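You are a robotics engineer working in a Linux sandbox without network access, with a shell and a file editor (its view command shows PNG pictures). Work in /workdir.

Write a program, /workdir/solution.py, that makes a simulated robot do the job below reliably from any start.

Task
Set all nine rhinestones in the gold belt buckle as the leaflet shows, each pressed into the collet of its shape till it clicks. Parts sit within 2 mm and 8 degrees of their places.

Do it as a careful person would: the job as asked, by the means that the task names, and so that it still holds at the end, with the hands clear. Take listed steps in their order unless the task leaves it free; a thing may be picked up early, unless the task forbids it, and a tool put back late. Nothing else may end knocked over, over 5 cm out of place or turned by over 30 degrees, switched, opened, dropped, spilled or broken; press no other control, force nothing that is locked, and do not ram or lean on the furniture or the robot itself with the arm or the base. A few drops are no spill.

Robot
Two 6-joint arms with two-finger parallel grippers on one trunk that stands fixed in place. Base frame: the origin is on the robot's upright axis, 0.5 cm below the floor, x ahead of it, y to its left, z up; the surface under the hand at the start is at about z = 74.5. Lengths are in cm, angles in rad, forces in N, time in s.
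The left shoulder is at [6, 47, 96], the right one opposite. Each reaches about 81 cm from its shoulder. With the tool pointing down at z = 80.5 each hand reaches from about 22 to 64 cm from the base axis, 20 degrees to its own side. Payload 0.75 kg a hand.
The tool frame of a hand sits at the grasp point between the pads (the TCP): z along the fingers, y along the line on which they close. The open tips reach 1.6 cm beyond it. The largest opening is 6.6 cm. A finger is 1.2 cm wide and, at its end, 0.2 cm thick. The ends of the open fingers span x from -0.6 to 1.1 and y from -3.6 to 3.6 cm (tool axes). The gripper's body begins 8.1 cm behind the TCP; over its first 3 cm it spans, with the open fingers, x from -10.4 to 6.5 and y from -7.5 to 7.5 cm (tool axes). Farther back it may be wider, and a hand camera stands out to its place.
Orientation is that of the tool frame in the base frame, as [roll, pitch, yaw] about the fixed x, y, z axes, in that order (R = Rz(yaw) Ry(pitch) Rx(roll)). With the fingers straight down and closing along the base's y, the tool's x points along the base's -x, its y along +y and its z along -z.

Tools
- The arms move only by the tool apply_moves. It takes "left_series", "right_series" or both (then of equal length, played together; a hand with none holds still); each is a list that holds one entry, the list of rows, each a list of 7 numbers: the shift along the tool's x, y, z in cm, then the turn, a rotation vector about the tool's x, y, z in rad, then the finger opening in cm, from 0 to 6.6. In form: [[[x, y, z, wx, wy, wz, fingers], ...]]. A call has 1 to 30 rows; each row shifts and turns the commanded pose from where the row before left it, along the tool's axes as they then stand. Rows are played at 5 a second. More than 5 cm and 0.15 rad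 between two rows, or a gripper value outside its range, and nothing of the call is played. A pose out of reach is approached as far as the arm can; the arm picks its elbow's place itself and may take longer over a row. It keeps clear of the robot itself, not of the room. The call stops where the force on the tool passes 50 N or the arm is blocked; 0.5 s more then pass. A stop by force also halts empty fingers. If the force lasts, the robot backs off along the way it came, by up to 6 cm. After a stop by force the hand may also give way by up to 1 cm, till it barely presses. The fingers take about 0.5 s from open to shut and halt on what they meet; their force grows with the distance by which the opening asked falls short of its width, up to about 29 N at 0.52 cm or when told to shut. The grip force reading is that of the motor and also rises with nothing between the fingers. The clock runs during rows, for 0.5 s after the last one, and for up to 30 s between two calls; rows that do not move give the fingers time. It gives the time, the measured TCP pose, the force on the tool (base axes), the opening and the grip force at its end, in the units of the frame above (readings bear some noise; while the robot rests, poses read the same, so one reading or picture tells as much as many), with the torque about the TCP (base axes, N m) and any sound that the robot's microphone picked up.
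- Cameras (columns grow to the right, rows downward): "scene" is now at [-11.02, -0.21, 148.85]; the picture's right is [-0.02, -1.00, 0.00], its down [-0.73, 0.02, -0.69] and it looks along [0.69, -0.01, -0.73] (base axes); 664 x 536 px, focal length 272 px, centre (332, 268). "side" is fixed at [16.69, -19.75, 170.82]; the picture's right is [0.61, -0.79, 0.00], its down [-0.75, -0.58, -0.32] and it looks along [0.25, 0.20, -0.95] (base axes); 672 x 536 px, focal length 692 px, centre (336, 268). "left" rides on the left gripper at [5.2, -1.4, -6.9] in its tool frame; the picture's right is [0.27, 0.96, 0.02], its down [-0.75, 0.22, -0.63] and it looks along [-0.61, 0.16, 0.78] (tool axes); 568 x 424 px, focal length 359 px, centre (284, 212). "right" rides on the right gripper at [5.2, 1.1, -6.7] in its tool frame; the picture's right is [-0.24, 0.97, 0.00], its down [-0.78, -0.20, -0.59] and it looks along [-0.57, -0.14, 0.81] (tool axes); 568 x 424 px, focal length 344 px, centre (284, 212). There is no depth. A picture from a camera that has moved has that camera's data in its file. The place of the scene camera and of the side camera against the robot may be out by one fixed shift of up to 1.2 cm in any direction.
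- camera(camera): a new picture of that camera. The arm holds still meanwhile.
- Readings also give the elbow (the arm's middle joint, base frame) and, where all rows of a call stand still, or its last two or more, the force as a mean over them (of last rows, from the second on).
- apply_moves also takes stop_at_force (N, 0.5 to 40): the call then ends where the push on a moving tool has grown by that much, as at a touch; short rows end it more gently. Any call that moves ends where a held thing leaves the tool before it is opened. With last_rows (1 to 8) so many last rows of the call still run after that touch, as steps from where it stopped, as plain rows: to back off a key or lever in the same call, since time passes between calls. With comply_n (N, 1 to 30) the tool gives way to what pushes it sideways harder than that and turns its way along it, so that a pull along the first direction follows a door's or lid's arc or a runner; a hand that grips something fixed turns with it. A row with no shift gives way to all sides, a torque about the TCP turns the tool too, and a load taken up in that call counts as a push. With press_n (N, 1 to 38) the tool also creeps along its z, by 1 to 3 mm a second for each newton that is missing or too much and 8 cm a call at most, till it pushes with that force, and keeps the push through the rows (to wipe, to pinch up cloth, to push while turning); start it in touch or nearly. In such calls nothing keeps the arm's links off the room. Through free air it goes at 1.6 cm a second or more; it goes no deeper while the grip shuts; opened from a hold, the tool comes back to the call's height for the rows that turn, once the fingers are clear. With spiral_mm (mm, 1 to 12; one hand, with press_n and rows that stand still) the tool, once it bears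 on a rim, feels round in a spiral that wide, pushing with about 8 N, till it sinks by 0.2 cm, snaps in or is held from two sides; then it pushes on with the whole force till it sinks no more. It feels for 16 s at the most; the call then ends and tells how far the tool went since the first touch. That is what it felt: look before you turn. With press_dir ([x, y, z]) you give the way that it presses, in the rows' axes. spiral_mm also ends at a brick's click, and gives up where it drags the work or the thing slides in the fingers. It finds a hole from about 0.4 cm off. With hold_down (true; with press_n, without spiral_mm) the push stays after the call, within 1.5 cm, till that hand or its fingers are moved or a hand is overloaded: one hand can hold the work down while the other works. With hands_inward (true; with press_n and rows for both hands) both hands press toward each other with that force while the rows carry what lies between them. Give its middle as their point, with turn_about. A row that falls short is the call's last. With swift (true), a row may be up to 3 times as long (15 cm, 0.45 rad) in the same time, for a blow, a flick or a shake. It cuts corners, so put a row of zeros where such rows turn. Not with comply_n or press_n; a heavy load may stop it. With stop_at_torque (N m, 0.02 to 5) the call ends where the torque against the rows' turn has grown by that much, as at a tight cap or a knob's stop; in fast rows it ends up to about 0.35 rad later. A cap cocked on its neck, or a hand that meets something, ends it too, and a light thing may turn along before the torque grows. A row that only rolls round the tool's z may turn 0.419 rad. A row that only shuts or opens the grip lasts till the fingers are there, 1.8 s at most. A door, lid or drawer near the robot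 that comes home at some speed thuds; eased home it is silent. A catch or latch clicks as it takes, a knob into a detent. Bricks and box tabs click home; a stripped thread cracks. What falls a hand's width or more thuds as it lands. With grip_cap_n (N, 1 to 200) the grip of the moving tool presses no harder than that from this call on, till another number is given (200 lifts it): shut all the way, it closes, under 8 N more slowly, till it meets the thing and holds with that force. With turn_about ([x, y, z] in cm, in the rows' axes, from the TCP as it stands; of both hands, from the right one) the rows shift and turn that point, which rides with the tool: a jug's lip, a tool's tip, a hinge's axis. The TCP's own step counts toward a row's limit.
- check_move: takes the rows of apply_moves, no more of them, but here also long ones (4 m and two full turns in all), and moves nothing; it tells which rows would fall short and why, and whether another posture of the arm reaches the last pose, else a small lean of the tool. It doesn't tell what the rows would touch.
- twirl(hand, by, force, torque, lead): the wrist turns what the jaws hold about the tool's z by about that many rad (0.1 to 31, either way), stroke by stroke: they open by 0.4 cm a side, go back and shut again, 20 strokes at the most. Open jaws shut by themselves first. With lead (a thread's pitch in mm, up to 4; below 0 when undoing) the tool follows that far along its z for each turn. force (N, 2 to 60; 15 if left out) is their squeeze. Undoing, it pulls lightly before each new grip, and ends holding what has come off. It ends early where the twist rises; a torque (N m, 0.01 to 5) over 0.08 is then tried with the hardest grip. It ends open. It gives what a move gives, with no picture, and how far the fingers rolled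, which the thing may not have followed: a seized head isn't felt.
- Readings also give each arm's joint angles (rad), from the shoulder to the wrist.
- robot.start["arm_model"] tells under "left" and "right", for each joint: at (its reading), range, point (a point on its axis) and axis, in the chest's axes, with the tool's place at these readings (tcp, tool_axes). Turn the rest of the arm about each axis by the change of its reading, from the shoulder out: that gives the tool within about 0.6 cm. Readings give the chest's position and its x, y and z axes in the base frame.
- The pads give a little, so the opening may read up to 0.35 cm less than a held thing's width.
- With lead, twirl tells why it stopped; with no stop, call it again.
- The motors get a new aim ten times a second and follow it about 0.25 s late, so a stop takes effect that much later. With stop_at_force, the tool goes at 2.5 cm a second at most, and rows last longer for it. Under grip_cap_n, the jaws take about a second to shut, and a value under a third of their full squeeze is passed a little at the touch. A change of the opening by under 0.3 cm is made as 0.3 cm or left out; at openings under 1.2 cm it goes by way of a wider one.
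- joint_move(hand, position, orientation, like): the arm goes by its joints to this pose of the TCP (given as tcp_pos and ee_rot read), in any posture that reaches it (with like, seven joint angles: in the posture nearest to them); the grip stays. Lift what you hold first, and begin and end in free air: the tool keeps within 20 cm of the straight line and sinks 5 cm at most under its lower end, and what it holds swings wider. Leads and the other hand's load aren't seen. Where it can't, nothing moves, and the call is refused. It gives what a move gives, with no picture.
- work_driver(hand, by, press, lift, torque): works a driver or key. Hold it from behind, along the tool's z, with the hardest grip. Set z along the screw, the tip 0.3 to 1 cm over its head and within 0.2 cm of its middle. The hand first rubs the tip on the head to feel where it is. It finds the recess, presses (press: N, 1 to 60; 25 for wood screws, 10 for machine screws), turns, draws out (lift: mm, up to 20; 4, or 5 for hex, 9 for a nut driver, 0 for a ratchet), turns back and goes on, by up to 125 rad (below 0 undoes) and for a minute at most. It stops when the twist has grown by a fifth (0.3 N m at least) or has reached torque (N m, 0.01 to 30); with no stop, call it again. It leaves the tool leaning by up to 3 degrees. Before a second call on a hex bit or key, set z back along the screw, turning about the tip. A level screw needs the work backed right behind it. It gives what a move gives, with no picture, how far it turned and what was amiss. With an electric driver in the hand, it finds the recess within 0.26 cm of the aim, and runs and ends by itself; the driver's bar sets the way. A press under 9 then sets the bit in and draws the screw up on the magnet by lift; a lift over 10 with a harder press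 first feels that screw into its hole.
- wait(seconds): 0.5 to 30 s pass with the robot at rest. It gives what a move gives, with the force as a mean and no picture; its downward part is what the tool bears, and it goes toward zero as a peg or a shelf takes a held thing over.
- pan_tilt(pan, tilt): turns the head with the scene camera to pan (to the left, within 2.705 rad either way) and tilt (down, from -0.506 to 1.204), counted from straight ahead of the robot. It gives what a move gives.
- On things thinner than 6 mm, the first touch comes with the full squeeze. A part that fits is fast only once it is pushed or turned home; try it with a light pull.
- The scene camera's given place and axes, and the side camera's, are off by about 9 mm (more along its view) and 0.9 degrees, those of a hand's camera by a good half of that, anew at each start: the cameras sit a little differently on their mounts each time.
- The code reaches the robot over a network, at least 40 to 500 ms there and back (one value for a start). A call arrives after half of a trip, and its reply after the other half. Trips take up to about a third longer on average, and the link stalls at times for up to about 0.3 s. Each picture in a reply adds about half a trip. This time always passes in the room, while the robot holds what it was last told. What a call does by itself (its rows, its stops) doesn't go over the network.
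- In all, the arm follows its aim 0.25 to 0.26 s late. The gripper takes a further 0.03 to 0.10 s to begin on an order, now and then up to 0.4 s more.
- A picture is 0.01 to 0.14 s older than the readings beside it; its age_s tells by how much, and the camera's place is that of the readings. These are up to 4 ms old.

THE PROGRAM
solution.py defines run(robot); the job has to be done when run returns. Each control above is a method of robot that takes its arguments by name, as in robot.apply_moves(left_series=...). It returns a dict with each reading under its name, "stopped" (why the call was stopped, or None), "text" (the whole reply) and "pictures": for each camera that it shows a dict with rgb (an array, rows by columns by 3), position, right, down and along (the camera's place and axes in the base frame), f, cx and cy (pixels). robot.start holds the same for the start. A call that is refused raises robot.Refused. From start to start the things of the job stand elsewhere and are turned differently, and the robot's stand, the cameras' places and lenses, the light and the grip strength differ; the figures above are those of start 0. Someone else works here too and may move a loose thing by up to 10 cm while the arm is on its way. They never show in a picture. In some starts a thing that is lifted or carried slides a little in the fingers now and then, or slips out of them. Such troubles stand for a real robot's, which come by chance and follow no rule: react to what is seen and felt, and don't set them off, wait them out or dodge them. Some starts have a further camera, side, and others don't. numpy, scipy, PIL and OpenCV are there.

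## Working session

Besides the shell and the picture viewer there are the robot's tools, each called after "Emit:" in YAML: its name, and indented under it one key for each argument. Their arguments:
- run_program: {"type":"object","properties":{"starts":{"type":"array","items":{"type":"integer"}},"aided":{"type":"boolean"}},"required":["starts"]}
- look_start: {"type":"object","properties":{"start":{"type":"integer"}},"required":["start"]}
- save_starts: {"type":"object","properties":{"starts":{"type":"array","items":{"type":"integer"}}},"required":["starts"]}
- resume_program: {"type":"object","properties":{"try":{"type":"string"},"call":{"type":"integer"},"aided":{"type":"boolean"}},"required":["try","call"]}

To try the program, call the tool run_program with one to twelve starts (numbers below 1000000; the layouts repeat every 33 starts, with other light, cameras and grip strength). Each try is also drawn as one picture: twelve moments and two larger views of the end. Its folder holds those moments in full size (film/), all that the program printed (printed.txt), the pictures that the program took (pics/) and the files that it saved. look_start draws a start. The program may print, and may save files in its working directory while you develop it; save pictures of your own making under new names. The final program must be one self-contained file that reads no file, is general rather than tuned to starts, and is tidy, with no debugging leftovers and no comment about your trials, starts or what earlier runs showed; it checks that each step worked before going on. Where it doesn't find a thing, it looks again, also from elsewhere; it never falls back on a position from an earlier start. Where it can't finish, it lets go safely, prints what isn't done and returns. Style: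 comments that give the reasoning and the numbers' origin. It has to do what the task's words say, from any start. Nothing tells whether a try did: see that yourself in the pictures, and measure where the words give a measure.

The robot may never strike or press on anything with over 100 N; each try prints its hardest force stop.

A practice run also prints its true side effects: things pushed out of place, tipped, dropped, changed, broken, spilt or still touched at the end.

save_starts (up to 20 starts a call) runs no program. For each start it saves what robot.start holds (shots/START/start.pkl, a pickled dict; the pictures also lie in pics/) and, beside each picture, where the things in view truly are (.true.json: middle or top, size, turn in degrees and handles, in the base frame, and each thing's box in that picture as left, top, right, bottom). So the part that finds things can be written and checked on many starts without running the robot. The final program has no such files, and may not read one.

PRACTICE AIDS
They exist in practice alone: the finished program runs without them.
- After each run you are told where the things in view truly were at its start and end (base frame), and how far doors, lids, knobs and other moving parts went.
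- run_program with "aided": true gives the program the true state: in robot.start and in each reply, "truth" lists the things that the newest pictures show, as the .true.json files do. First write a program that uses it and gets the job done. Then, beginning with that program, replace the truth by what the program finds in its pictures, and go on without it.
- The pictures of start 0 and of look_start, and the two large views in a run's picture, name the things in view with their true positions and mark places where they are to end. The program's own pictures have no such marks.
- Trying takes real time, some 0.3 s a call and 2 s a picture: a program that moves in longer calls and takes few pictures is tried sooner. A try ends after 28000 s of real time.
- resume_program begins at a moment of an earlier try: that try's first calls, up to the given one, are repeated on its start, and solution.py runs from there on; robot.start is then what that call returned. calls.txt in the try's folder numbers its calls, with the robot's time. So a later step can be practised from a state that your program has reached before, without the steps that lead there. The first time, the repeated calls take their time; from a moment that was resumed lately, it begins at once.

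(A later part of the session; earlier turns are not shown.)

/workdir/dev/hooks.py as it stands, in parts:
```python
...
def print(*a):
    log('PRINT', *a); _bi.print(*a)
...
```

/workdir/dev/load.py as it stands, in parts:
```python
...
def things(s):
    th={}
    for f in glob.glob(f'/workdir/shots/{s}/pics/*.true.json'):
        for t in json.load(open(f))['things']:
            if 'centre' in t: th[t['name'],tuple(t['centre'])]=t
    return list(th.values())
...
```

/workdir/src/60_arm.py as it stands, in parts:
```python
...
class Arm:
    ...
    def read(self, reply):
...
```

```bash
cd /workdir && cat src/70_bench.py
```

```text
# ---------------------------------------------------------------------------
# What is known of the bench, and ways, views and grips that keep clear of it
# ---------------------------------------------------------------------------


class Stone:
    def __init__(self, kind, pose):
        self.kind, self.pose = kind, pose
        self.measured = False  # else only its place is known, roughly
        self.doubts = 0  # how often it didn't look like a stone or couldn't be taken
        self.failed = []  # the tool poses at which it couldn't be taken

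    @property
    def middle(self):
        return carry(self.pose, MIDDLE)


class Bench:
    def __init__(self, buckle, leaflet):
        self.buckle, self.scale = buckle, 1.0
        self.leaflet = shift(*-buckle[:3, 3]) @ leaflet  # from the buckle: the scene camera's error drops out
        self.loose = []
        self.filled = {}  # place: the stone that is set there

    @property
    def table(self):
        return self.buckle[2, 3] - FACE_HEIGHT * self.scale

    def collet(self, place):
        return self.buckle @ shift(*np.multiply(place, self.scale))

    def on_block(self, points, margin=0.0):
        return (np.abs(carry(inverse(self.buckle), points)[..., :2]) < BLOCK * self.scale + margin).all(-1)

    def gaps(self, points, margin, but=None):
        """How high points are over whatever is under them, or within margin beside them."""
        heights = np.where(self.on_block(points, margin), self.buckle[2, 3], self.table)
        x, y, _ = carry(inverse(self.leaflet), points - self.buckle[:3, 3]).T
        card = np.clip((y + margin + 0.5) * np.tan(LEAFLET_SLOPE), 0, 29)  # up to 44 cm wide and 28 high
        heights = np.maximum(heights, self.table + card * (np.abs(x) < 22 + margin))
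        heights[points[:, 0] < 19 + margin] = 84  # the robot's own stand
        heights[points[:, 1] < self.buckle[1, 3] - 52 + margin] += 20  # bead stems of the work next door
        for stone in [*self.loose, *self.filled.values()]:
            if stone is not but:
                half = stone.kind.foot.max(0) * self.scale
                if not stone.measured or tilt_of(stone.pose) > 0.3:
                    half = half.max()
                off = (points - stone.middle)[:, :2] @ about(2, yaw_of(stone.pose))[:2, :2]
                near = (np.abs(off) < half + margin).all(1)
                heights[near] = np.maximum(heights[near], stone.middle[2] + STONE_HEIGHT - MIDDLE[2])
        return points[:, 2] - heights

    def clearance(self, tool, opening, but=None):
        """How much lower the hand could be. Its body allows for the boards, 1.1 cm thick."""
        fingers = carry(tool, np.r_[finger(opening, 1), finger(opening, -1)])
        body = carry(tool, BODY)
        return min(self.gaps(fingers, 0.12, but).min(), self.gaps(body, 1.0, but).min() - 0.6,
                   body[:, 2].min() - self.table - 1.7)

    def in_sight(self, eye, point, but=None):
        line = point + unit(eye - point) * np.arange(1.0, 14.0, 0.7)[:, None]
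        return self.gaps(line, 0.8, but).min() > 0


def route(bench, arm, goal):
    """Joint angles to go through: up, across and down to the tool pose goal.
    It goes as low as is clear, so that a stone that slips has no far to fall."""
    start, end = arm.tool, arm.solve(goal)
    if end is None:
        raise Setback("the place is out of reach")
    opening = max(arm.opening, arm.grip)
    for level in bench.table + np.array([0, 6, 8, 10, 13, 16, 20, 25, 31]):
        a, b = (arm.solve(shift(z=max(0, level - pose[2, 3])) @ pose) for pose in (start, goal))
        if a is None or b is None:
            break
        if all(bench.clearance(arm.tool_at(q), opening) > 1.5 for q in [a, *arm.between(a, b)]):
            return [a, b, end]
    raise Setback("there is no clear way")


def viewpoints(bench, arm, point, distance, but=None, rolls=(0.0,)):
    """The tool poses from which the hand's camera sees point over its open
    fingers, each with its joint angles and the direction of the view."""
    ray = arm.mount[:3, :3] @ unit(np.array([0.0, -0.17, 1.0]))
    found = []
    for heading, lean, roll in itertools.product(np.arange(24) * np.pi / 12, np.arange(-0.75, 0.95, 0.15), rolls):
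        tool = shift(*point) @ pointing(heading, lean) @ about(0, roll) @ shift(*-(arm.mount[:3, 3] + distance * ray))
        q = arm.solve(tool)
        if (leeway(q) > 0.05 and bench.clearance(tool, OPEN) > 1.8
                and bench.in_sight(carry(tool, arm.mount[:3, 3]), point, but)):
            found.append((tool, q, tool[:3, :3] @ ray))
    return found


def strain(bench, arm, tool, opening, but=None):
    """What it costs to work at a tool pose: more near a joint's end; infinite if it can't be."""
    room = leeway(arm.solve(tool))
    if room < 0 or bench.clearance(tool, opening, but) < 0:
        return np.inf
    return 6 * max(0.0, 0.1 - room)


class Grip:
    """A way to take a stone by two opposite sides, the fingers closing level."""

    SPARE = 0.9  # by which the open fingers are wider than the stone
    RAISED = 0.3  # the fingertips over the stone's back: so far it can enter its collet

    def __init__(self, kind, scale, angle, lean, cost):
        self.angle, self.lean = angle, lean
        self.across = about(2, angle)[:3, 0]
        self.width = 2 * scale * (kind.corners @ self.across).max()
        self.opening = self.width + self.SPARE
        # Leaning, a finger lies on the stone with only a corner.
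        self.cost = cost + 4 * (lean - 0.05) ** 2

    def slant(self, pose):
        return abs(pose[2, :3] @ self.across)

    def tool(self, pose):
        """The tool's pose on a stone that lies at pose."""
        x, y, _ = pose[:3, :3] @ self.across
        lowest = TIP - [0.5 * np.clip(self.lean / 0.45, -1, 1), 0, 0]
        return (shift(*carry(pose, MIDDLE) - MIDDLE + [0, 0, self.RAISED])
                @ pointing(np.arctan2(y, x) + np.pi / 2, self.lean) @ shift(*-lowest))


def grips_for(kind, scale):
    return [Grip(kind, scale, angle, lean, cost)
            for angle, cost in kind.faces for lean in np.radians(np.arange(-42, 43, 6))]
```

```bash
cd /workdir && cat src/80_job.py; cat dev/hooks.py
```

```text
# ---------------------------------------------------------------------------
# The job
# ---------------------------------------------------------------------------


class Job:
    def __init__(self, robot):
        self.robot = robot
        self.arms = [Arm(robot, side) for side in SHOULDER]
        self.bench = None

    # ----- getting about

    def park(self, arm):
        """Takes a hand high up in front of its shoulder, out of the view and the other's way."""
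        rest = shift(30, 0.9 * SHOULDER[arm.side][1], 105) @ pointing(np.pi, 0)
        if not arm.parked:
            arm.through(route(self.bench, arm, rest) if self.bench else [arm.solve(rest)])
            arm.reset_aim()
            arm.parked = True

    def go(self, arm, tool):
        for other in self.arms:
            if other is not arm:
                self.park(other)
        arm.parked = False
        arm.through(route(self.bench, arm, tool))

    def nearest_arm(self, point):
        return min(self.arms, key=lambda arm: apart(point, SHOULDER[arm.side]) + 3 * arm.parked)

    def look_at(self, arm, point, distance, slant=0.0, but=None):
        """A picture of point, as nearly as can be from slant off the vertical."""
        for farther in (0, 4, 9):
            views = viewpoints(self.bench, arm, point, distance + farther, but)
            if views:
                self.go(arm, min(views, key=lambda view: 8 * abs(np.arccos(-view[2][2]) - slant)
                                 + np.linalg.norm(view[1] - arm.joints))[0])
                return arm.photograph()
        raise Setback("there is no view of the place")

    # ----- finding the buckle, and the arms' errors

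    def find_bench(self):
        for arm in self.arms:
            self.park(arm)
        for pan, tilt in ((0, 0.9), (0.3, 0.8), (-0.3, 0.8), (0, 1.05)):
            self.robot.pan_tilt(pan=pan, tilt=tilt)
            data = self.robot.camera(camera="scene")["pictures"]["scene"]
            picture = Picture(data, colour_cast(data["rgb"]))
            buckle = spot_buckle(picture, 74.0 + FACE_HEIGHT)  # the table's stated height, good to 1 cm
            if buckle is not None:
                self.bench = Bench(buckle, spot_leaflet(picture, buckle))
                log("bench", buckle[:3, 3], self.bench.leaflet[:3, 3], np.degrees(yaw_of(self.bench.leaflet)))  #DEV
                return
        raise Setback("the buckle isn't to be seen")

    def view_buckle(self, arm, views):
        """Takes a picture of the whole buckle, and calibrates anew if it could be measured."""
        bench = self.bench
        picture = arm.photograph()
        for guess in (bench.buckle, spot_buckle(picture, bench.buckle[2, 3])):
            if guess is None:
                continue
            pose = fit_buckle(picture, lock_on_buckle(picture, guess, bench.scale), bench.scale, [1] * 3 + [0.1] * 3)
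            if pose is not None:
                seen = inverse(picture.pose) @ pose
                seen[:3, 3] /= bench.scale
                views.append((arm, arm.joints, seen))
                bench.buckle, bench.scale, misses = calibrate(self.arms, views, bench.buckle)
                log("calibrated", len(views), bench.buckle[:3, 3], bench.scale, misses.round(2))  #DEV
                return

    def measure_arms(self):
        """Views the buckle with each hand from ten postures, each as unlike the others as can be."""
        bench, views = self.bench, []
        for arm in sorted(self.arms, key=lambda arm: -apart(bench.buckle[:3, 3], SHOULDER[arm.side])):
            # The first view is from far off: till then the hand may be 3 cm from where it is read.
            tried = []
            for distance in [21] + [15, 18] * 8:
                choice = [view for view in viewpoints(bench, arm, bench.buckle[:3, 3], distance, rolls=(-0.3, 0, 0.3))
                          if 0.45 < np.arccos(-view[2][2]) < 0.95]  # slanting, to show the collets' walls
                if not choice:
                    continue
                tool, q, _ = max(choice, key=lambda view: min(
                    [np.linalg.norm((view[1] - q) * [1, 1, 1, 1, 1, 0.5]) for q in tried], default=0)
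                    - 0.08 * np.linalg.norm(view[1] - arm.joints))
                tried.append(q)
                self.go(arm, tool)
                self.view_buckle(arm, views)
                if sum(view[0] is arm for view in views) == 10:
                    break
            log("arm", arm.side, np.degrees(arm.offsets), arm.mount[:3, 3])  #DEV
            if sum(view[0] is arm for view in views) < 4:
                raise Setback(f"the {arm.side} camera couldn't measure the buckle")

    # ----- finding the stones

    def note_stones(self, picture):
        """Adds to the loose stones whatever has a stone's colour and about its size."""
        bench = self.bench
        for kind in KINDS:
            for pixel, area, _ in blobs(picture, kind):
                point = picture.on_level(pixel, bench.buckle[2, 3] + MIDDLE[2])
                if not bench.on_block(point):
                    point = picture.on_level(pixel, bench.table + 0.9)  # between table and board
                size = area / picture.pixels_per_cm(point) ** 2 / kind.area
                x, y, _ = carry(inverse(bench.leaflet), point - bench.buckle[:3, 3])
                drawn = y > 0.5 and abs(x) < 23
                if not 0.4 < size < 3 or drawn or apart(point, bench.buckle[:3, 3]) > 44:
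                    continue
                if not any(stone.kind is kind and apart(stone.middle, point) < 1.5
                           for stone in [*bench.loose, *bench.filled.values()]):
                    bench.loose.append(Stone(kind, shift(*point - MIDDLE)))
                    log("noted", kind.name, point, size)  #DEV

    def survey(self, slant):
        """Looks over the table round the buckle; a picture from 27 cm covers 40 by 20 cm."""
        bench = self.bench
        side = 1 if self.arms[1].parked else -1
        for row, y in enumerate(side * np.array([26, 9, -9, -26])):
            for x in (-15, -1, 13)[::(-1) ** row]:
                point = np.array([max(bench.buckle[0, 3] + x, 30), bench.buckle[1, 3] + y, bench.table + 3.5])
                arm = min(self.arms, key=lambda arm: apart(point, SHOULDER[arm.side]))
                try:
                    self.note_stones(self.look_at(arm, point, 24, slant))
                except Setback as setback:
                    print("Left out a view:", setback)

    def sight(self, picture, stone, within):
        """The outline of the patch of a stone's colour that is nearest to where it should show."""
        scale = picture.pixels_per_cm(stone.middle)
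        expected = picture.project(stone.middle)
        patches = [(np.linalg.norm(pixel - expected) / scale, pixels)
                   for pixel, area, pixels in blobs(picture, stone.kind) if area > 0.3 * stone.kind.area * scale ** 2]
        off, pixels = min(patches, key=lambda patch: patch[0], default=(np.inf, None))
        outline = outline_of(picture, pixels, picture.fingers) if off < within else []
        if len(outline) < 12:
            if stone in self.bench.loose:
                self.bench.loose.remove(stone)
            self.note_stones(picture)
            raise Setback(f"the {stone.kind.name} stone isn't where it was")
        return picture, outline

    def measure_stone(self, arm, stone):
        """Finds how a loose stone lies, from above and from the side."""
        bench = self.bench
        above = self.sight(self.look_at(arm, stone.middle, 14, 0.0, stone), stone, 3.0)
        stone.pose = shift(*above[0].on_level(above[1].mean(0), stone.middle[2]) - stone.middle) @ stone.pose
        self.note_stones(above[0])
        aside = self.sight(self.look_at(arm, stone.middle, 14, 1.0, stone), stone, 2.0)
        pose, misfit = fit_lying_stone(stone.kind, bench.scale, [above, aside])
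        dev_fit(self, "measure", stone.kind, pose, [above, aside], misfit)  #DEV
        if misfit > 1.2:
            stone.doubts += 1
            raise Setback(f"what looked like a {stone.kind.name} stone has another shape")
        stone.pose, stone.measured = pose, True
        bench.loose = [other for other in bench.loose
                       if other is stone or other.kind is not stone.kind or apart(other.middle, stone.middle) > 1.3]

    # ----- taking a stone

    def options(self, grips, poses, but=None):
        """{(arm, grip): (cost, pose)} for the best of poses at which that arm can use that grip."""
        found = {}
        for arm, grip, pose in itertools.product(self.arms, grips, poses):
            if grip.slant(pose) < 0.35:
                cost = strain(self.bench, arm, grip.tool(pose), grip.opening, but) + 6 * grip.slant(pose)
                if cost < found.get((arm, grip), (np.inf,))[0]:
                    found[arm, grip] = cost, pose
        return found

    def take(self, arm, stone, grip):
        """Grips a loose stone and lifts it. Gives its pose in the tool's axes."""
        bench = self.bench
        arm.grip = grip.opening
        self.go(arm, arm.tool_at(arm.over(grip.tool(stone.pose), 3.5)))
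        arm.trim = np.zeros(6)
        arm.settle(shift(z=1.4) @ grip.tool(stone.pose), 0.15, 0.2)
        sight = self.sight(arm.photograph(), stone, 1.0)
        stone.pose, misfit = fit_stone(stone.kind, bench.scale, [sight], stone.pose, [0.1, 0.1, 0.02, 0, 0, 0.03])
        dev_fit(self, "before", stone.kind, stone.pose, [sight], misfit)  #DEV
        goal = grip.tool(stone.pose)
        stone.failed.append(goal)
        arm.settle(goal, 0.08, 0.06)
        arm.set_grip(0.0)
        log("gripped", arm.opening, grip.width, arm.miss(goal))  #DEV
        if abs(arm.opening - grip.width) > 0.45:
            self.let_go(arm, grip)
            raise Setback("the fingers didn't shut on the stone")
        sight = self.sight(arm.photograph(), stone, 1.0)
        stone.pose, misfit = fit_stone(stone.kind, bench.scale, [sight], stone.pose, [0.15, 0.15, 0.02, 0.01, 0.01, 0.1])
        dev_fit(self, "gripped", stone.kind, stone.pose, [sight], misfit)  #DEV
        held = inverse(arm.tool) @ stone.pose
        arm.through([arm.over(goal, 3.5)])
        bench.loose.remove(stone)
        stone.failed = []
        return held

    def let_go(self, arm, grip):
        arm.set_grip(grip.opening)
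        arm.through([arm.over(arm.tool, 3.5)])

    def measure_held(self, arm, stone, held):
        """The held stone's pose in the tool's axes, from a new picture: it may have slid."""
        if arm.opening < 0.5:
            raise Setback("the stone slipped out of the fingers")
        picture = arm.photograph()
        stone.pose = arm.tool @ held
        sight = self.sight(picture, stone, 1.5)
        pose, misfit = fit_stone(stone.kind, self.bench.scale, [sight], stone.pose, [0.05] * 3 + [0.03] * 3)
        dev_fit(self, "held", stone.kind, pose, [sight], misfit)  #DEV
        log("  moved in hand", as_vector(inverse(stone.pose) @ pose))  #DEV
        stone.pose = pose
        return inverse(arm.tool) @ pose, picture

    def lay_down(self, arm, stone, grip, held, pose):
        """Puts the held stone on the table at pose, to take it anew."""
        self.go(arm, arm.tool_at(arm.over(pose @ inverse(held), 3.5)))
        held, _ = self.measure_held(arm, stone, held)
        goal = pose @ inverse(held)
        arm.trim = np.zeros(6)
        arm.settle(shift(z=0.7) @ goal, 0.4, 0.15)
        arm.descend(goal, [0.4, 0.2, 0.0, -0.1])
        stone.pose = arm.tool @ held
        self.let_go(arm, grip)
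        self.bench.loose.append(stone)

    # ----- setting a stone

    def insert(self, arm, stone, grip, held, seat):
        bench = self.bench
        in_buckle = inverse(bench.buckle) @ seat
        self.go(arm, arm.tool_at(arm.over(seat @ inverse(held), 3.5)))
        arm.trim = np.zeros(6)
        for attempt in range(4):
            arm.settle(shift(z=WALL + 0.6) @ seat @ inverse(held), 0.15, 0.2)
            held, picture = self.measure_held(arm, stone, held)
            buckle = fit_buckle(picture, bench.buckle, bench.scale, [0.15, 0.15, 0.05, 0.005, 0.005, 0.015])
            if buckle is not None:
                seat = buckle @ in_buckle
            goal = seat @ inverse(held)
            arm.settle(shift(z=WALL + 0.12) @ goal, 0.03, 0.08)
            arm.descend(shift(z=WALL + 0.12) @ goal, [-0.15, -0.3, -0.45, -0.6])
            log("lowered", arm.miss(goal), arm.force)  #DEV
            clicked = "snap" in arm.reply["text"] or arm.press([4])
            log("leaned", arm.miss(goal), arm.force, clicked)  #DEV
            dev_truth(self, arm, stone, seat)  #DEV
            if clicked or arm.miss(goal)[2] < WALL - 0.12:
                clicked = clicked or arm.press([9, 14, 20, 26])
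                log("pressed", arm.miss(goal), arm.force, clicked)  #DEV
                dev_truth(self, arm, stone, seat)  #DEV
                break
        arm.order([arm.joints])
        self.let_go(arm, grip)
        dev_truth(self, arm, stone, seat)  #DEV
        stone.pose = seat
        if not clicked:
            arm.set_grip(0.0)
            top = shift(z=STONE_HEIGHT - Grip.RAISED + 0.3) @ grip.tool(seat)
            arm.settle(top, 0.08, 0.12)
            arm.descend(top, [-0.2, -0.4])
            clicked = "snap" in arm.reply["text"] or arm.press([5, 10, 15, 20, 26, 32, 38])
            arm.order([arm.joints])
            arm.through([arm.over(arm.tool, 3.5)])
            dev_truth(self, arm, stone, seat)  #DEV
        return clicked

    def advance(self, kind, place):
        """Takes one loose stone a step on: into its collet, or to where it can be taken better."""
        bench = self.bench
        stones = [stone for stone in bench.loose if stone.kind is kind and stone.doubts < 2]
        if not stones:
            self.survey(0.3)
            return
        stone = min(stones, key=lambda stone: apart(stone.middle, bench.buckle[:3, 3]) + 30 * stone.doubts)
        viewer = self.nearest_arm(stone.middle)
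        viewer.grip = OPEN
        self.measure_stone(viewer, stone)
        grips = grips_for(kind, bench.scale)
        takes = self.options(grips, [stone.pose], stone)
        sets = self.options(grips, [bench.collet(place) @ about(2, turn) for turn in kind.turns], stone)
        direct = {way: takes[way][0] + sets[way][0] + way[1].cost for way in takes if way in sets}
        log("options", len(takes), len(sets), len(direct))  #DEV
        if direct:
            arm, grip = min(direct, key=direct.get)
            log("direct", arm.side, np.degrees([grip.angle, grip.lean]), direct[arm, grip])  #DEV
            if arm is not viewer:
                arm.grip = OPEN
                yaw = stone.pose
                self.measure_stone(arm, stone)
                stone.pose = max((stone.pose @ about(2, turn) for turn in kind.turns), key=lambda p: p[:3, 0] @ yaw[:3, 0])
            held = self.take(arm, stone, grip)
            clicked = self.insert(arm, stone, grip, held, sets[arm, grip][1])
            log("RESULT", kind.name, place, clicked)  #DEV
            bench.filled[place] = stone
        else:
            stone.doubts += 2

    def work(self):
        self.find_bench()
        self.measure_arms()
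        self.survey(0.0)
        for kind in KINDS:
            for place in kind.places:
                for _ in range(2):
                    if place not in self.bench.filled:
                        try:
                            self.advance(kind, place)
                        except Setback as setback:
                            print(setback)


def run(robot):
    Job(robot).work()


# ===== development hooks =====
import pickle as _pk, builtins as _bi, traceback as _tb, time as _time
np.set_printoptions(precision=3, suppress=True, linewidth=250)
_S = dict(lines=[], truth={}, t=0, orders=[], photos=[], fits=[], tiles=[], calls=0)
def log(*a):
    _S['lines'].append(f"[{_S['calls']}] " + ' '.join(str(round(float(v), 3) if isinstance(v, (float, np.floating)) else v) for v in a))
def print(*a):
    log('PRINT', *a); _bi.print(*a)
def _truth(r):
    if r.get('truth'):
        _S['stones'] = [t for t in r['truth'] if 'rhinestone' in t['name']] or _S.get('stones', [])
        for t in r['truth']: _S['truth'][t['name']] = t
def dev_read(arm, r):
    _S['t'] = r['t']; _truth(r)
    extra = [l for l in r['text'].split('\n') if l.strip() and not l.startswith(('t:', 'left_', 'right_', 'chest', 'head', 'truth', 'left joints', 'right joints'))]
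    if extra and _S['calls'] > 2: log('TEXT', ' | '.join(extra)[:300])
def dev_order(arm, angles):
    _S['orders'].append((_S['calls'], arm.side, np.array(angles), arm.joints, arm.force))
def dev_photo(arm, p, data):
    p.call = _S['calls']
    _S['photos'].append(dict(call=p.call, side=arm.side, pose=p.pose, tool=p.tool, joints=arm.joints, opening=arm.opening, cast=np.median(arm.casts, axis=0), data={k: v for k, v in data.items() if k != 'rgb'}, stones=_S.get('stones')))
def _near(kind, pt):
    c = [t for t in _S.get('stones', []) if kind.name in t['name']]
    return min(c, key=lambda t: np.linalg.norm(np.array(t['centre']) - pt)) if c else None
def _tile(pic, kind, pose, scale, o, text):
    uv = pic.project(carry(pose, MIDDLE)); w = pic.pixels_per_cm(pose[:3, 3]) * 2.3; N = 190; sc = N / (2 * w)
    im = cv2.warpAffine((255 * (pic.rgb.clip(0, 255) / 255) ** .7).astype(np.uint8), np.array([[1 / sc, 0, uv[0] - w], [0, 1 / sc, uv[1] - w]]), (N, N), flags=cv2.INTER_CUBIC | cv2.WARP_INVERSE_MAP)
    if o is not None:
        cv2.polylines(im, [cv2.convexHull(((pic.project(carry(pose, kind.corners * scale)) - uv + w) * sc * 16).astype(np.int32))], True, (0, 255, 255), 1, cv2.LINE_AA, 4)
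        for q in (o - uv + w) * sc: cv2.circle(im, tuple(int(v * 16) for v in q), 12, (255, 255, 255), -1, cv2.LINE_AA, 4)
    cv2.putText(im, f'{pic.call} {text}', (2, 12), 0, .45, (0, 255, 0), 1); _S['tiles'].append(im)
def dev_fit(job, tag, kind, pose, sights, misfit):
    m = carry(pose, [0, 0, .61]); t = _near(kind, m); per = 360 / len(kind.turns)
    log(tag, kind.name, m.round(2), 'tilt', round(np.degrees(tilt_of(pose)), 1), 'misfit', misfit, *(['| err', (m - t['centre']).round(2), round((np.degrees(yaw_of(pose)) - t['yaw'] + per / 2) % per - per / 2, 1), 'true tilt', t['tilt']] if t else []))
    _S['fits'].append(dict(tag=tag, kind=kind.name, pose=pose, sights=[(p.call, o) for p, o in sights], truth=t, scale=job.bench.scale, misfit=misfit))
    for p, o in sights: _tile(p, kind, pose, job.bench.scale, o, f'{tag} {misfit:.2f}')
def dev_truth(job, arm, stone, seat):
    if 'stones' not in _S: return
    p = arm.photograph(); t = _near(stone.kind, seat[:3, 3]); per = 360 / len(stone.kind.turns)
    log('  TRUE', (np.array(t['centre']) - carry(seat, [0, 0, .61])).round(2), 'yaw', round((t['yaw'] - np.degrees(yaw_of(seat)) + per / 2) % per - per / 2, 1), 'tilt', t['tilt'], t['foot_top_z'])
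    _tile(p, stone.kind, seat, 1, None, 'check')
class _Robot:
    def __init__(s, r): s._r = r; s.start = r.start; s.Refused = r.Refused
    def __getattr__(s, n):
        def f(**k):
            _S['calls'] += 1; r = getattr(s._r, n)(**k); _truth(r); return r
        return f
_run = run
_init = Job.__init__
def _keep(s, robot): _S['job'] = s; _init(s, robot)
Job.__init__ = _keep
def run(robot):
    t0 = _time.process_time()
    try: _run(_Robot(robot))
    except Exception: log(_tb.format_exc()); raise
    finally:
        log('END t', _S['t'], 'cpu', _time.process_time() - t0)
        open('log.txt', 'w').write('\n'.join(_S['lines']) + '\n')
        j = _S['job']; b = j.bench
        _pk.dump(dict(orders=_S['orders'], photos=_S['photos'], fits=_S['fits'], truth=_S['truth'], arms={a.side: (a.offsets, a.mount, a.given_mount) for a in j.arms}, bench=b and (b.buckle, b.scale, b.leaflet)), open('log.pkl', 'wb'))
        T = _S['tiles']
        for k in range(0, len(T), 48):
            t = T[k:k + 48]; t += [t[0] * 0] * (-len(t) % 8)
            cv2.imwrite(f'tiles{k // 48}.png', np.vstack([np.hstack(t[i:i + 8]) for i in range(0, len(t), 8)])[:, :, ::-1])
```

View /workdir/start0/pics/000_scene.png

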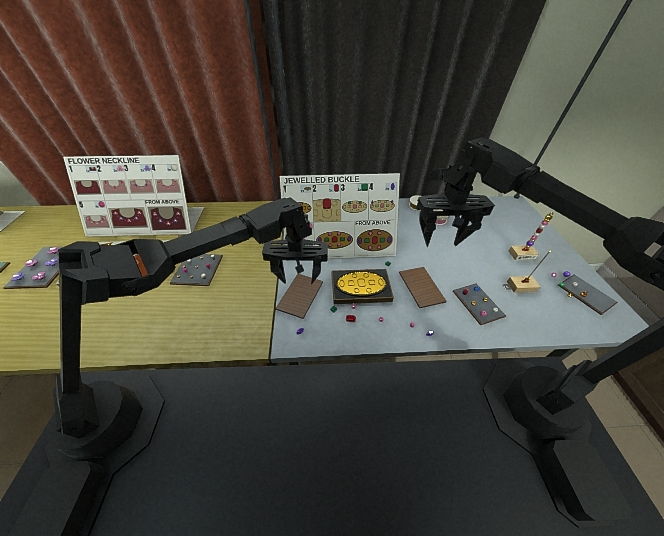

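```bash
cd /workdir && cat dev/load.py dev/state.py dev/t1.py dev/t2.py dev/survey.py dev/mont.py; ls runs runs/010* ; ls shots/1 shots/1/pics
```

```text
import glob,pickle,json,time,sys,os
for f in sorted(glob.glob('/workdir/src/*.py')): exec(compile(open(f).read(),f,'exec'))
np.set_printoptions(precision=3,suppress=True,linewidth=200)
VERB=[0]
def log(*a):
    if VERB[0]: print(*[round(float(v),3) if isinstance(v,(float,np.floating)) else v for v in a])
def things(s):
    th={}
    for f in glob.glob(f'/workdir/shots/{s}/pics/*.true.json'):
        for t in json.load(open(f))['things']:
            if 'centre' in t: th[t['name'],tuple(t['centre'])]=t
    return list(th.values())
class Run:
    def __init__(s,name):
        s.dir=glob.glob(f'/workdir/runs/{name}')[0]; s.L=pickle.load(open(s.dir+'/log.pkl','rb'))
        f=sorted([x for x in glob.glob(s.dir+'/pics/*.png') if x.endswith(('left.png','right.png')) and '/000_' not in x],key=lambda x:int(os.path.basename(x).split('_')[0]))
        f=f[len(f)-len(s.L['photos']):]; s.ph={p['call']:dict(p,file=x) for p,x in zip(s.L['photos'],f)}
        s.buckle,s.scale,s.leaflet=s.L['bench']; s.fits=s.L['fits']
    def picture(s,call):
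        p=s.ph[call]; arm=Arm.__new__(Arm); arm.side=p['side']; arm.offsets,arm.mount,_=s.L['arms'][arm.side]; arm.joints=p['joints']; arm.opening=p['opening']; arm.casts=[p['cast']]*5; arm.snapped=False
        data=dict(p['data'],rgb=cv2.imread(p['file'])[:,:,::-1])
        arm.robot=type('R',(),dict(camera=staticmethod(lambda camera:dict(pictures={camera:data}))))
        P=arm.photograph(); P.call=call; return P
def dev_photo(*a): pass
def gam(P): return (255*(P.rgb.clip(0,255)/255)**.7).astype(np.uint8).copy()
def sheet(T,cols,name='dev/m.png'):
    T=list(T); T+=[T[0]*0]*(-len(T)%cols); cv2.imwrite(name,np.vstack([np.hstack(T[i:i+cols]) for i in range(0,len(T),cols)])[:,:,::-1])
KN={k.name:k for k in KINDS}
import sys,pickle,numpy as np
L=pickle.load(open(f'/workdir/runs/{sys.argv[1]}/log.pkl','rb'))
print('def restore(job):')
for i,s in enumerate(('left','right')):
    o,m,g=L['arms'][s]; print(f'    a=job.arms[{i}]; a.offsets=np.array({o.tolist()}); a.mount=np.array({m.tolist()})\n    a.grip=float(np.clip(a.opening,0,6.6)); a.parked=a.tool[2,3]>100; a.aim=forward(a.side,a.joints+a.sag(a.joints)); a.send(a.rows_to(shift(z=4)@a.aim)); a.reset_aim()')
b,s,l=L['bench']; print(f'    job.bench=Bench(np.array({b.tolist()}),np.eye(4)); job.bench.scale={s}; job.bench.leaflet=np.array({l.tolist()})')
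exec(open('dev/load.py').read())
def one(tag,d,th):
    P=Picture(d,colour_cast(d['rgb'])); b=[t for t in th if 'buckle' in t['name']]; l=[t for t in th if t['name']=='leaflet' and abs(t['centre'][1])<30]
    B=spot_buckle(P,76.7)
    if B is None or not b: print(tag,'none' if B is None else 'no truth'); return
    b=b[0]; o=f"{tag} buckle {B[:3,3]-b['centre']} {np.degrees(yaw_of(B))-b['yaw']:.0f}"
    if l and 'scene' in tag:
        l=l[0]; t=time.time(); F=spot_leaflet(P,B); T=shift(*l['centre'])@about(2,np.radians(l['yaw']))@shift(y=-l['size'][1]/2)
        o+=f" leaflet {(F[:2,3]-B[:2,3])-(T[:2,3]-b['centre'][:2])} {np.degrees(yaw_of(F))-l['yaw']:.0f} {time.time()-t:.1f}s"
    print(o)
for s in range(1,20):
    st=pickle.load(open(f'shots/{s}/start.pkl','rb')); one(f'{s} scene',st['pictures']['scene'],things(s))
for run in ('005_start6','005_start9','003_start1'):
    L=pickle.load(open(f'runs/{run}/log.pkl','rb'))
    one(run+' scene',[r for r in L if r['call']=='cam' and 'scene' in r['pictures']][0]['pictures']['scene'],[t for r in L for t in r.get('truth',[])])
exec(open('dev/load.py').read())
src=open('dev/a7.py').read(); exec(src[src.index('from types'):src.index('def octa')])
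VERB[0]=1
for key,s in D.items():
    if len(s)<2: continue
    kind=[k for k in KINDS if key[2] in k.name][0]
    a,b=min(itertools.combinations(s,2),key=lambda p:p[0][0].pose[:3,2]@p[1][0].pose[:3,2])
    t=time.time(); P,m=fit_lying_stone(kind,key[5],[a,b]); print('     ',carry(P,[0,0,.615])-key[3],'yaw %.1f'%((np.degrees(yaw_of(P))-key[4]+15)%30-15),'%.1fs'%(time.time()-t))
import pickle, json, glob, numpy as np, cv2, os
for s in range(1,20):
    st=pickle.load(open(f'shots/{s}/start.pkl','rb'))
    th={}
    for f in glob.glob(f'shots/{s}/pics/*.true.json'):
        for t in json.load(open(f))['things']:
            th[(t['name'],tuple(t.get('centre',t.get('top',[]))))]=t
    print('start',s,'side' in st['pictures'],st['left_tcp_pos'],st['right_tcp_pos'],'f',st['pictures']['scene']['f'])
    o=[];oth=[]
    for k,t in sorted(th.items()):
        c=t.get('centre')
        if 'rhinestone' in t['name']:
            o.append(f"{t['name'].split()[1][:2]}({c[0]:.0f},{c[1]:.0f},{t['foot_top_z'][0]})"+(f"TILT{t['tilt']}" if t['tilt'] else ''))
            if 'red' in t['name']: rs=t['size']
        elif 'buckle' in t['name']: print('   buckle',c,t['size'],t['yaw'],t['foot_top_z'])
        elif t['name']!='stone board': oth.append(f"{t['name']}({c[0]:.0f},{c[1]:.0f})")
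    print('   ',len(o),rs,' '.join(o)); 
    if oth: print('    other:',' '.join(oth[:6]))
import sys,cv2,numpy as np,os
out,cols,sc=sys.argv[1],int(sys.argv[2]),float(sys.argv[3])
ims=[]
for f in sys.argv[4:]:
    i=cv2.imread(f); i=cv2.resize(i,None,fx=sc,fy=sc,interpolation=cv2.INTER_CUBIC if sc>1 else cv2.INTER_AREA)
    cv2.putText(i,os.path.basename(f)[:-4],(3,14),0,.5,(0,255,255),1); ims.append(i)
h=max(i.shape[0] for i in ims);w=max(i.shape[1] for i in ims)
rows=-(-len(ims)//cols); m=np.zeros((rows*h,cols*w,3),np.uint8)
for k,i in enumerate(ims): m[k//cols*h:k//cols*h+i.shape[0],k%cols*w:k%cols*w+i.shape[1]]=i
cv2.imwrite(out,m)
runs:
001_start0
003_start1
004_start6
004_start9
005_start6
005_start9
006_start6
007_start6
008_start9
009_start6
010_start6
011_start6
012_start6
013_start6
014_start6

runs/010_start6:
calls.txt
film
film.png
log.pkl
log.txt
pics
printed.txt
solution.py
tiles0.png
tiles1.png
tiles2.png
shots/1:
pics
start.pkl

shots/1/pics:
000_left.json
000_left.png
000_left.true.json
000_right.json
000_right.png
000_right.true.json
000_scene.json
000_scene.png
000_scene.true.json
000_side.json
000_side.png
000_side.true.json
```

View /workdir/dev/leaf.png

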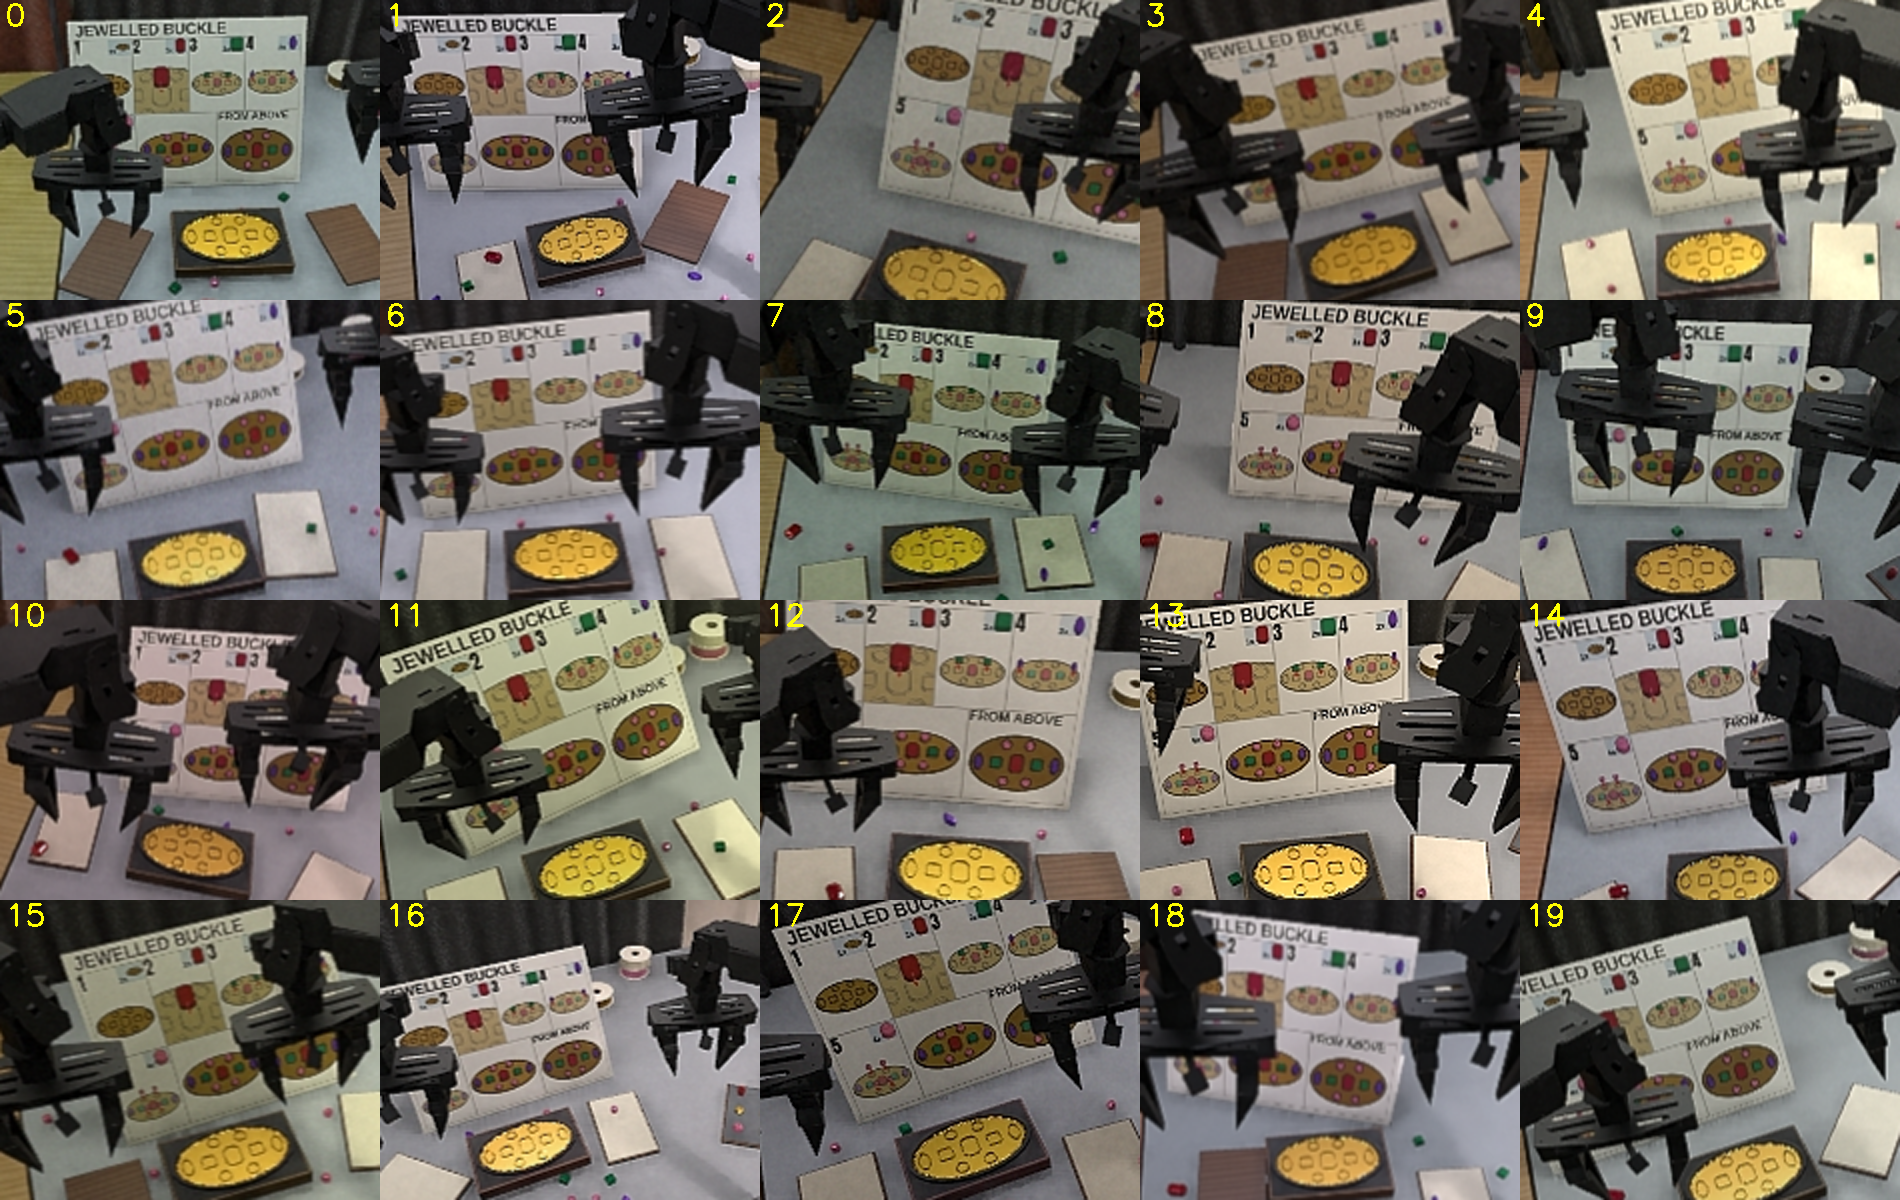

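```bash
cd /workdir && python3 dev/survey.py | grep -v other | cut -c1-260; python3 - <<'E'
exec(open('/workdir/dev/load.py').read())
for t in things(7): print(t)
E
```

```text
start 1 True [31.14, 16.79, 105.8] [27.46, -8.88, 107.47] f 266.2
   buckle [46.6, 0.6, 75.9] [15.9, 9.6, 0.7] -83.0 [75.6, 76.3]
    9 [2.0, 3.0, 1.2] re(46,16,74.4) pu(37,-18,73.3) pu(39,26,73.3) pi(32,-22,73.3) pi(37,-1,73.3) pi(40,-28,73.3) pi(56,-7,73.3) gr(40,21,74.4) gr(59,-30,73.3)
start 2 True [36.29, 20.8, 101.2] [39.8, -12.04, 95.99] f 337.9
   buckle [43.3, 0.2, 76.1] [16.6, 10.1, 0.7] -102.0 [75.7, 76.4]
    9 [2.1, 3.1, 1.2] re(34,21,74.3) pu(30,12,73.3) pu(34,-3,73.3) pi(24,-3,73.3) pi(27,2,73.3) pi(38,-22,74.3) pi(53,-3,73.3) gr(35,8,73.3) gr(51,-16,73.3)
start 3 True [33.74, 10.67, 102.39] [32.33, -14.2, 103.15] f 303.7
   buckle [50.3, 2.1, 75.9] [16.4, 9.9, 0.7] -84.0 [75.6, 76.3]
    9 [2.1, 3.1, 1.2] re(40,12,73.2) pu(42,6,73.2) pu(60,0,73.2) pi(31,-6,73.2) pi(37,0,73.2) pi(45,-26,73.2) pi(54,-13,74.2) gr(38,-6,73.2) gr(63,-21,73.2)
start 4 True [38.91, 23.88, 101.36] [34.43, -7.12, 99.34] f 283.1
   buckle [49.7, 7.3, 76.6] [16.0, 9.7, 0.7] -89.0 [76.3, 76.9]
    9 [2.1, 3.0, 1.2] re(37,23,73.9) pu(32,14,73.9) pu(54,-4,73.9) pi(46,24,74.9) pi(55,-24,73.9) pi(56,28,74.9) pi(59,5,73.9) gr(40,9,73.9) gr(47,-17,74.9)
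start 5 True [34.22, 8.89, 102.63] [44.28, -29.36, 101.55] f 302.8
   buckle [45.6, -6.8, 76.1] [16.0, 9.7, 0.7] -85.0 [75.8, 76.5]
    9 [2.1, 3.0, 1.2] re(50,12,74.4) pu(28,10,73.4) pu(33,-32,73.4) pi(48,-36,73.4) pi(52,-38,73.4) pi(53,-35,73.4) pi(54,20,73.4) gr(27,-8,73.4) gr(50,-26,74.4)
start 6 True [38.69, 15.65, 96.13] [33.43, -11.34, 103.59] f 294.3
   buckle [48.8, -1.3, 76.2] [16.2, 9.8, 0.7] -84.0 [75.8, 76.5]
    9 [2.1, 3.0, 1.2] re(39,-12,73.4) pu(34,4,73.4) pu(36,-6,73.4) pi(38,7,73.4) pi(50,-17,74.4) pi(57,6,73.4) pi(59,-9,73.4) gr(40,-1,73.4) gr(46,25,73.4)
start 7 True [30.46, 18.15, 106.39] [34.49, -6.84, 98.86] f 265.6
   buckle [43.7, 11.4, 76.5] [16.3, 9.8, 0.7] -79.0 [76.1, 76.8]
    9 [2.1, 3.1, 1.2] re(47,38,73.8) pu(41,-7,74.7) pu(53,-16,73.5)TILT90 pi(27,14,73.8) pi(30,23,74.7) pi(34,-18,73.8) pi(44,27,73.8) gr(36,0,73.8) gr(47,-7,74.7)
start 8 True [36.28, 20.68, 101.66] [33.44, -10.94, 101.49] f 327.2
   buckle [48.5, -4.6, 77.2] [16.1, 9.7, 0.7] -85.0 [76.9, 77.6]
    9 [2.1, 3.0, 1.2] re(51,19,74.5)TILT18 pu(31,1,74.5) pu(35,-3,74.5) pi(42,7,75.6) pi(58,-13,74.5) pi(59,20,74.5) pi(60,-21,74.5) gr(27,5,74.5) gr(57,3,74.5)
start 9 True [32.17, 14.84, 103.95] [27.97, -7.15, 107.26] f 270.7
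   buckle [43.5, 10.9, 75.8] [16.5, 10.0, 0.7] -77.0 [75.5, 76.2]
    9 [2.1, 3.1, 1.2] re(30,18,73.1) pu(35,-7,74.0) pu(45,36,74.0) pi(32,11,73.1) pi(38,-13,74.0) pi(56,-2,73.1) pi(57,-7,73.1) gr(31,-6,73.1) gr(53,14,73.1)
start 10 True [27.51, 8.95, 105.94] [33.39, -11.45, 104.77] f 274.1
   buckle [48.7, -6.0, 75.9] [16.8, 10.1, 0.7] -96.0 [75.6, 76.3]
    9 [2.2, 3.1, 1.3] re(47,20,74.1) pu(35,-7,73.1) pu(56,-12,73.1) pi(32,-11,73.1) pi(35,3,73.1) pi(36,-2,73.1) pi(57,-23,73.1) gr(59,0,73.1) gr(60,11,74.1)
start 11 True [34.98, 4.0, 96.72] [33.63, -28.94, 101.34] f 299.9
   buckle [42.6, -8.1, 76.9] [16.4, 9.9, 0.7] -84.0 [76.6, 77.2]
    9 [2.1, 3.1, 1.2] re(27,-9,74.2) pu(26,1,74.2) pu(30,-18,74.2) pi(27,-4,74.2) pi(34,-17,74.2) pi(45,-20,74.2) pi(52,-27,74.2) gr(32,-13,74.2) gr(41,-28,75.1)
start 12 True [35.17, 0.41, 96.69] [41.6, -40.1, 107.49] f 330.4
   buckle [41.1, -17.4, 76.9] [16.6, 10.0, 0.7] -101.0 [76.6, 77.2]
    9 [2.1, 3.1, 1.2] re(40,-0,75.1) pu(36,6,75.1) pu(52,-18,74.1) pi(24,-42,74.1) pi(28,1,74.1) pi(29,-25,74.1) pi(48,-31,74.1) gr(26,-12,74.1) gr(29,-7,74.1)
start 13 True [35.31, 22.42, 106.83] [27.43, -9.11, 108.13] f 319.3
   buckle [44.9, 4.0, 75.9] [16.6, 10.0, 0.7] -75.0 [75.6, 76.3]
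    9 [2.1, 3.1, 1.2] re(51,24,73.2) pu(30,5,73.2) pu(67,-19,73.2) pi(25,-4,73.2) pi(34,9,73.2) pi(40,23,74.2) pi(44,-12,74.2) gr(24,2,73.2) gr(44,15,73.2)
start 14 True [36.9, 27.12, 109.28] [34.61, -6.06, 101.14] f 303.2
   buckle [50.9, 5.8, 76.2] [15.8, 9.6, 0.6] -93.0 [75.9, 76.6]
    9 [2.0, 3.0, 1.2] re(52,23,74.5) pu(40,19,74.5) pu(60,-5,73.6) pi(29,0,73.6) pi(37,1,73.6) pi(39,-22,73.6) pi(42,10,73.6) gr(40,5,73.6) gr(52,-28,73.6)
start 15 True [34.38, 8.1, 101.92] [37.47, -18.29, 100.18] f 316.9
   buckle [49.5, -10.0, 77.6] [17.0, 10.3, 0.7] -88.0 [77.2, 77.9]
    9 [2.2, 3.2, 1.3] re(36,-3,74.7) pu(33,-9,74.7) pu(37,-20,74.7) pi(43,-22,74.7) pi(52,2,74.7) pi(56,-27,74.7) pi(68,16,74.7) gr(30,-23,74.7) gr(34,12,74.7)
start 16 True [32.16, 14.9, 103.85] [39.95, -24.48, 99.46] f 249.8
    9 [2.2, 3.2, 1.3] re(36,4,73.6) pu(34,-12,73.6) pu(56,14,73.6) pi(36,-7,73.6) pi(37,-3,73.6) pi(55,-14,74.6) pi(58,-1,73.6) gr(40,-10,73.6) gr(42,-2,73.6)
start 17 True [30.97, 17.17, 105.8] [31.82, -15.36, 105.43] f 308.5
   buckle [49.7, 1.2, 77.6] [16.8, 10.1, 0.7] -83.0 [77.3, 78.0]
    9 [2.2, 3.1, 1.3] re(33,4,74.8) pu(29,16,74.8) pu(33,-2,74.8) pi(39,-2,74.8) pi(40,-23,75.8) pi(53,-22,74.8) pi(58,21,74.8) gr(35,-26,74.8) gr(58,10,74.8)
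start 18 True [27.65, 8.6, 108.39] [30.82, -17.39, 107.64] f 300.2
   buckle [48.4, -4.7, 76.4] [16.0, 9.7, 0.7] -87.0 [76.0, 76.7]
    9 [2.1, 3.0, 1.2] re(46,19,73.7) pu(28,-5,73.7) pu(40,-20,74.7) pi(28,7,73.7) pi(36,21,73.7) pi(37,-1,73.7) pi(39,-6,73.7) gr(46,-32,73.7) gr(54,-20,73.7)
start 19 True [34.87, 5.61, 95.91] [33.76, -24.65, 105.96] f 323.4
   buckle [48.0, -6.8, 76.0] [16.7, 10.1, 0.7] -84.0 [75.6, 76.3]
    9 [2.2, 3.1, 1.3] re(52,13,73.2) pu(30,-14,73.2) pu(40,-16,73.2) pi(31,13,74.2) pi(34,0,73.2) pi(45,-39,73.2) pi(49,-36,73.2) gr(35,-16,73.2) gr(38,-8,73.2)
{'name': 'oblong red rhinestone', 'centre': [47.2, 38.5, 74.4], 'size': [2.1, 3.1, 1.2], 'yaw': -120.0, 'tilt': 0, 'foot_top_z': [73.8, 75.0], 'box': [364, 190, 384, 206]}
{'name': 'square green rhinestone', 'centre': [35.7, 0.1, 74.4], 'size': [1.7, 1.7, 1.2], 'yaw': 59.0, 'tilt': 0, 'foot_top_z': [73.8, 75.0], 'box': [19, 22, 48, 49]}
{'name': 'square green rhinestone', 'centre': [47.3, -7.3, 75.3], 'size': [1.7, 1.7, 1.2], 'yaw': -62.0, 'tilt': 0, 'foot_top_z': [74.7, 75.9]}
{'name': 'pointed purple rhinestone', 'centre': [52.8, -15.6, 74.4], 'size': [1.3, 2.6, 1.2], 'yaw': -20.0, 'tilt': 90, 'foot_top_z': [73.5, 75.3]}
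{'name': 'pointed purple rhinestone', 'centre': [40.8, -6.7, 75.3], 'size': [1.3, 2.6, 1.2], 'yaw': -85.0, 'tilt': 0, 'foot_top_z': [74.7, 75.9]}
{'name': 'round pink rhinestone', 'centre': [27.2, 13.9, 74.4], 'size': [1.4, 1.4, 1.2], 'yaw': 25.0, 'tilt': 0, 'foot_top_z': [73.8, 75.0]}
{'name': 'round pink rhinestone', 'centre': [44.4, 27.4, 74.4], 'size': [1.4, 1.4, 1.2], 'yaw': 3.0, 'tilt': 0, 'foot_top_z': [73.8, 75.0], 'box': [289, 162, 301, 175]}
{'name': 'round pink rhinestone', 'centre': [30.0, 23.2, 75.3], 'size': [1.4, 1.4, 1.2], 'yaw': -159.0, 'tilt': 0, 'foot_top_z': [74.7, 75.9], 'box': [284, 23, 300, 41]}
{'name': 'round pink rhinestone', 'centre': [33.5, -17.8, 74.4], 'size': [1.4, 1.4, 1.2], 'yaw': 114.0, 'tilt': 0, 'foot_top_z': [73.8, 75.0]}
{'name': 'stone board', 'centre': [46.7, -8.0, 74.2], 'size': [11.6, 15.9, 0.9], 'yaw': 100.0, 'tilt': 0, 'foot_top_z': [73.8, 74.7], 'box': [0, 67, 30, 152]}
{'name': 'gold belt buckle', 'centre': [43.7, 11.4, 76.5], 'size': [16.3, 9.8, 0.7], 'yaw': -79.0, 'tilt': 0, 'foot_top_z': [76.1, 76.8], 'box': [70, 100, 231, 186]}
{'name': 'red barrel bead', 'centre': [44.8, -27.4, 75.8], 'size': [1.6, 1.6, 2.0], 'yaw': -51.0, 'tilt': 0, 'foot_top_z': [74.8, 76.8]}
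{'name': 'stone board', 'centre': [33.5, 27.4, 74.2], 'size': [11.6, 15.9, 0.9], 'yaw': 106.0, 'tilt': 0, 'foot_top_z': [73.8, 74.7], 'box': [261, 0, 385, 151]}
{'name': 'gold spacer bead', 'centre': [40.9, -30.5, 75.2], 'size': [1.6, 1.6, 0.9], 'yaw': -51.0, 'tilt': 0, 'foot_top_z': [74.8, 75.7]}
{'name': 'faceted pink bead', 'centre': [37.1, -33.7, 75.6], 'size': [1.9, 1.9, 1.6], 'yaw': -51.0, 'tilt': 0, 'foot_top_z': [74.8, 76.4]}
{'name': 'faceted blue bead', 'centre': [48.1, -31.4, 75.6], 'size': [1.9, 1.9, 1.6], 'yaw': -51.0, 'tilt': 0, 'foot_top_z': [74.8, 76.4]}
```

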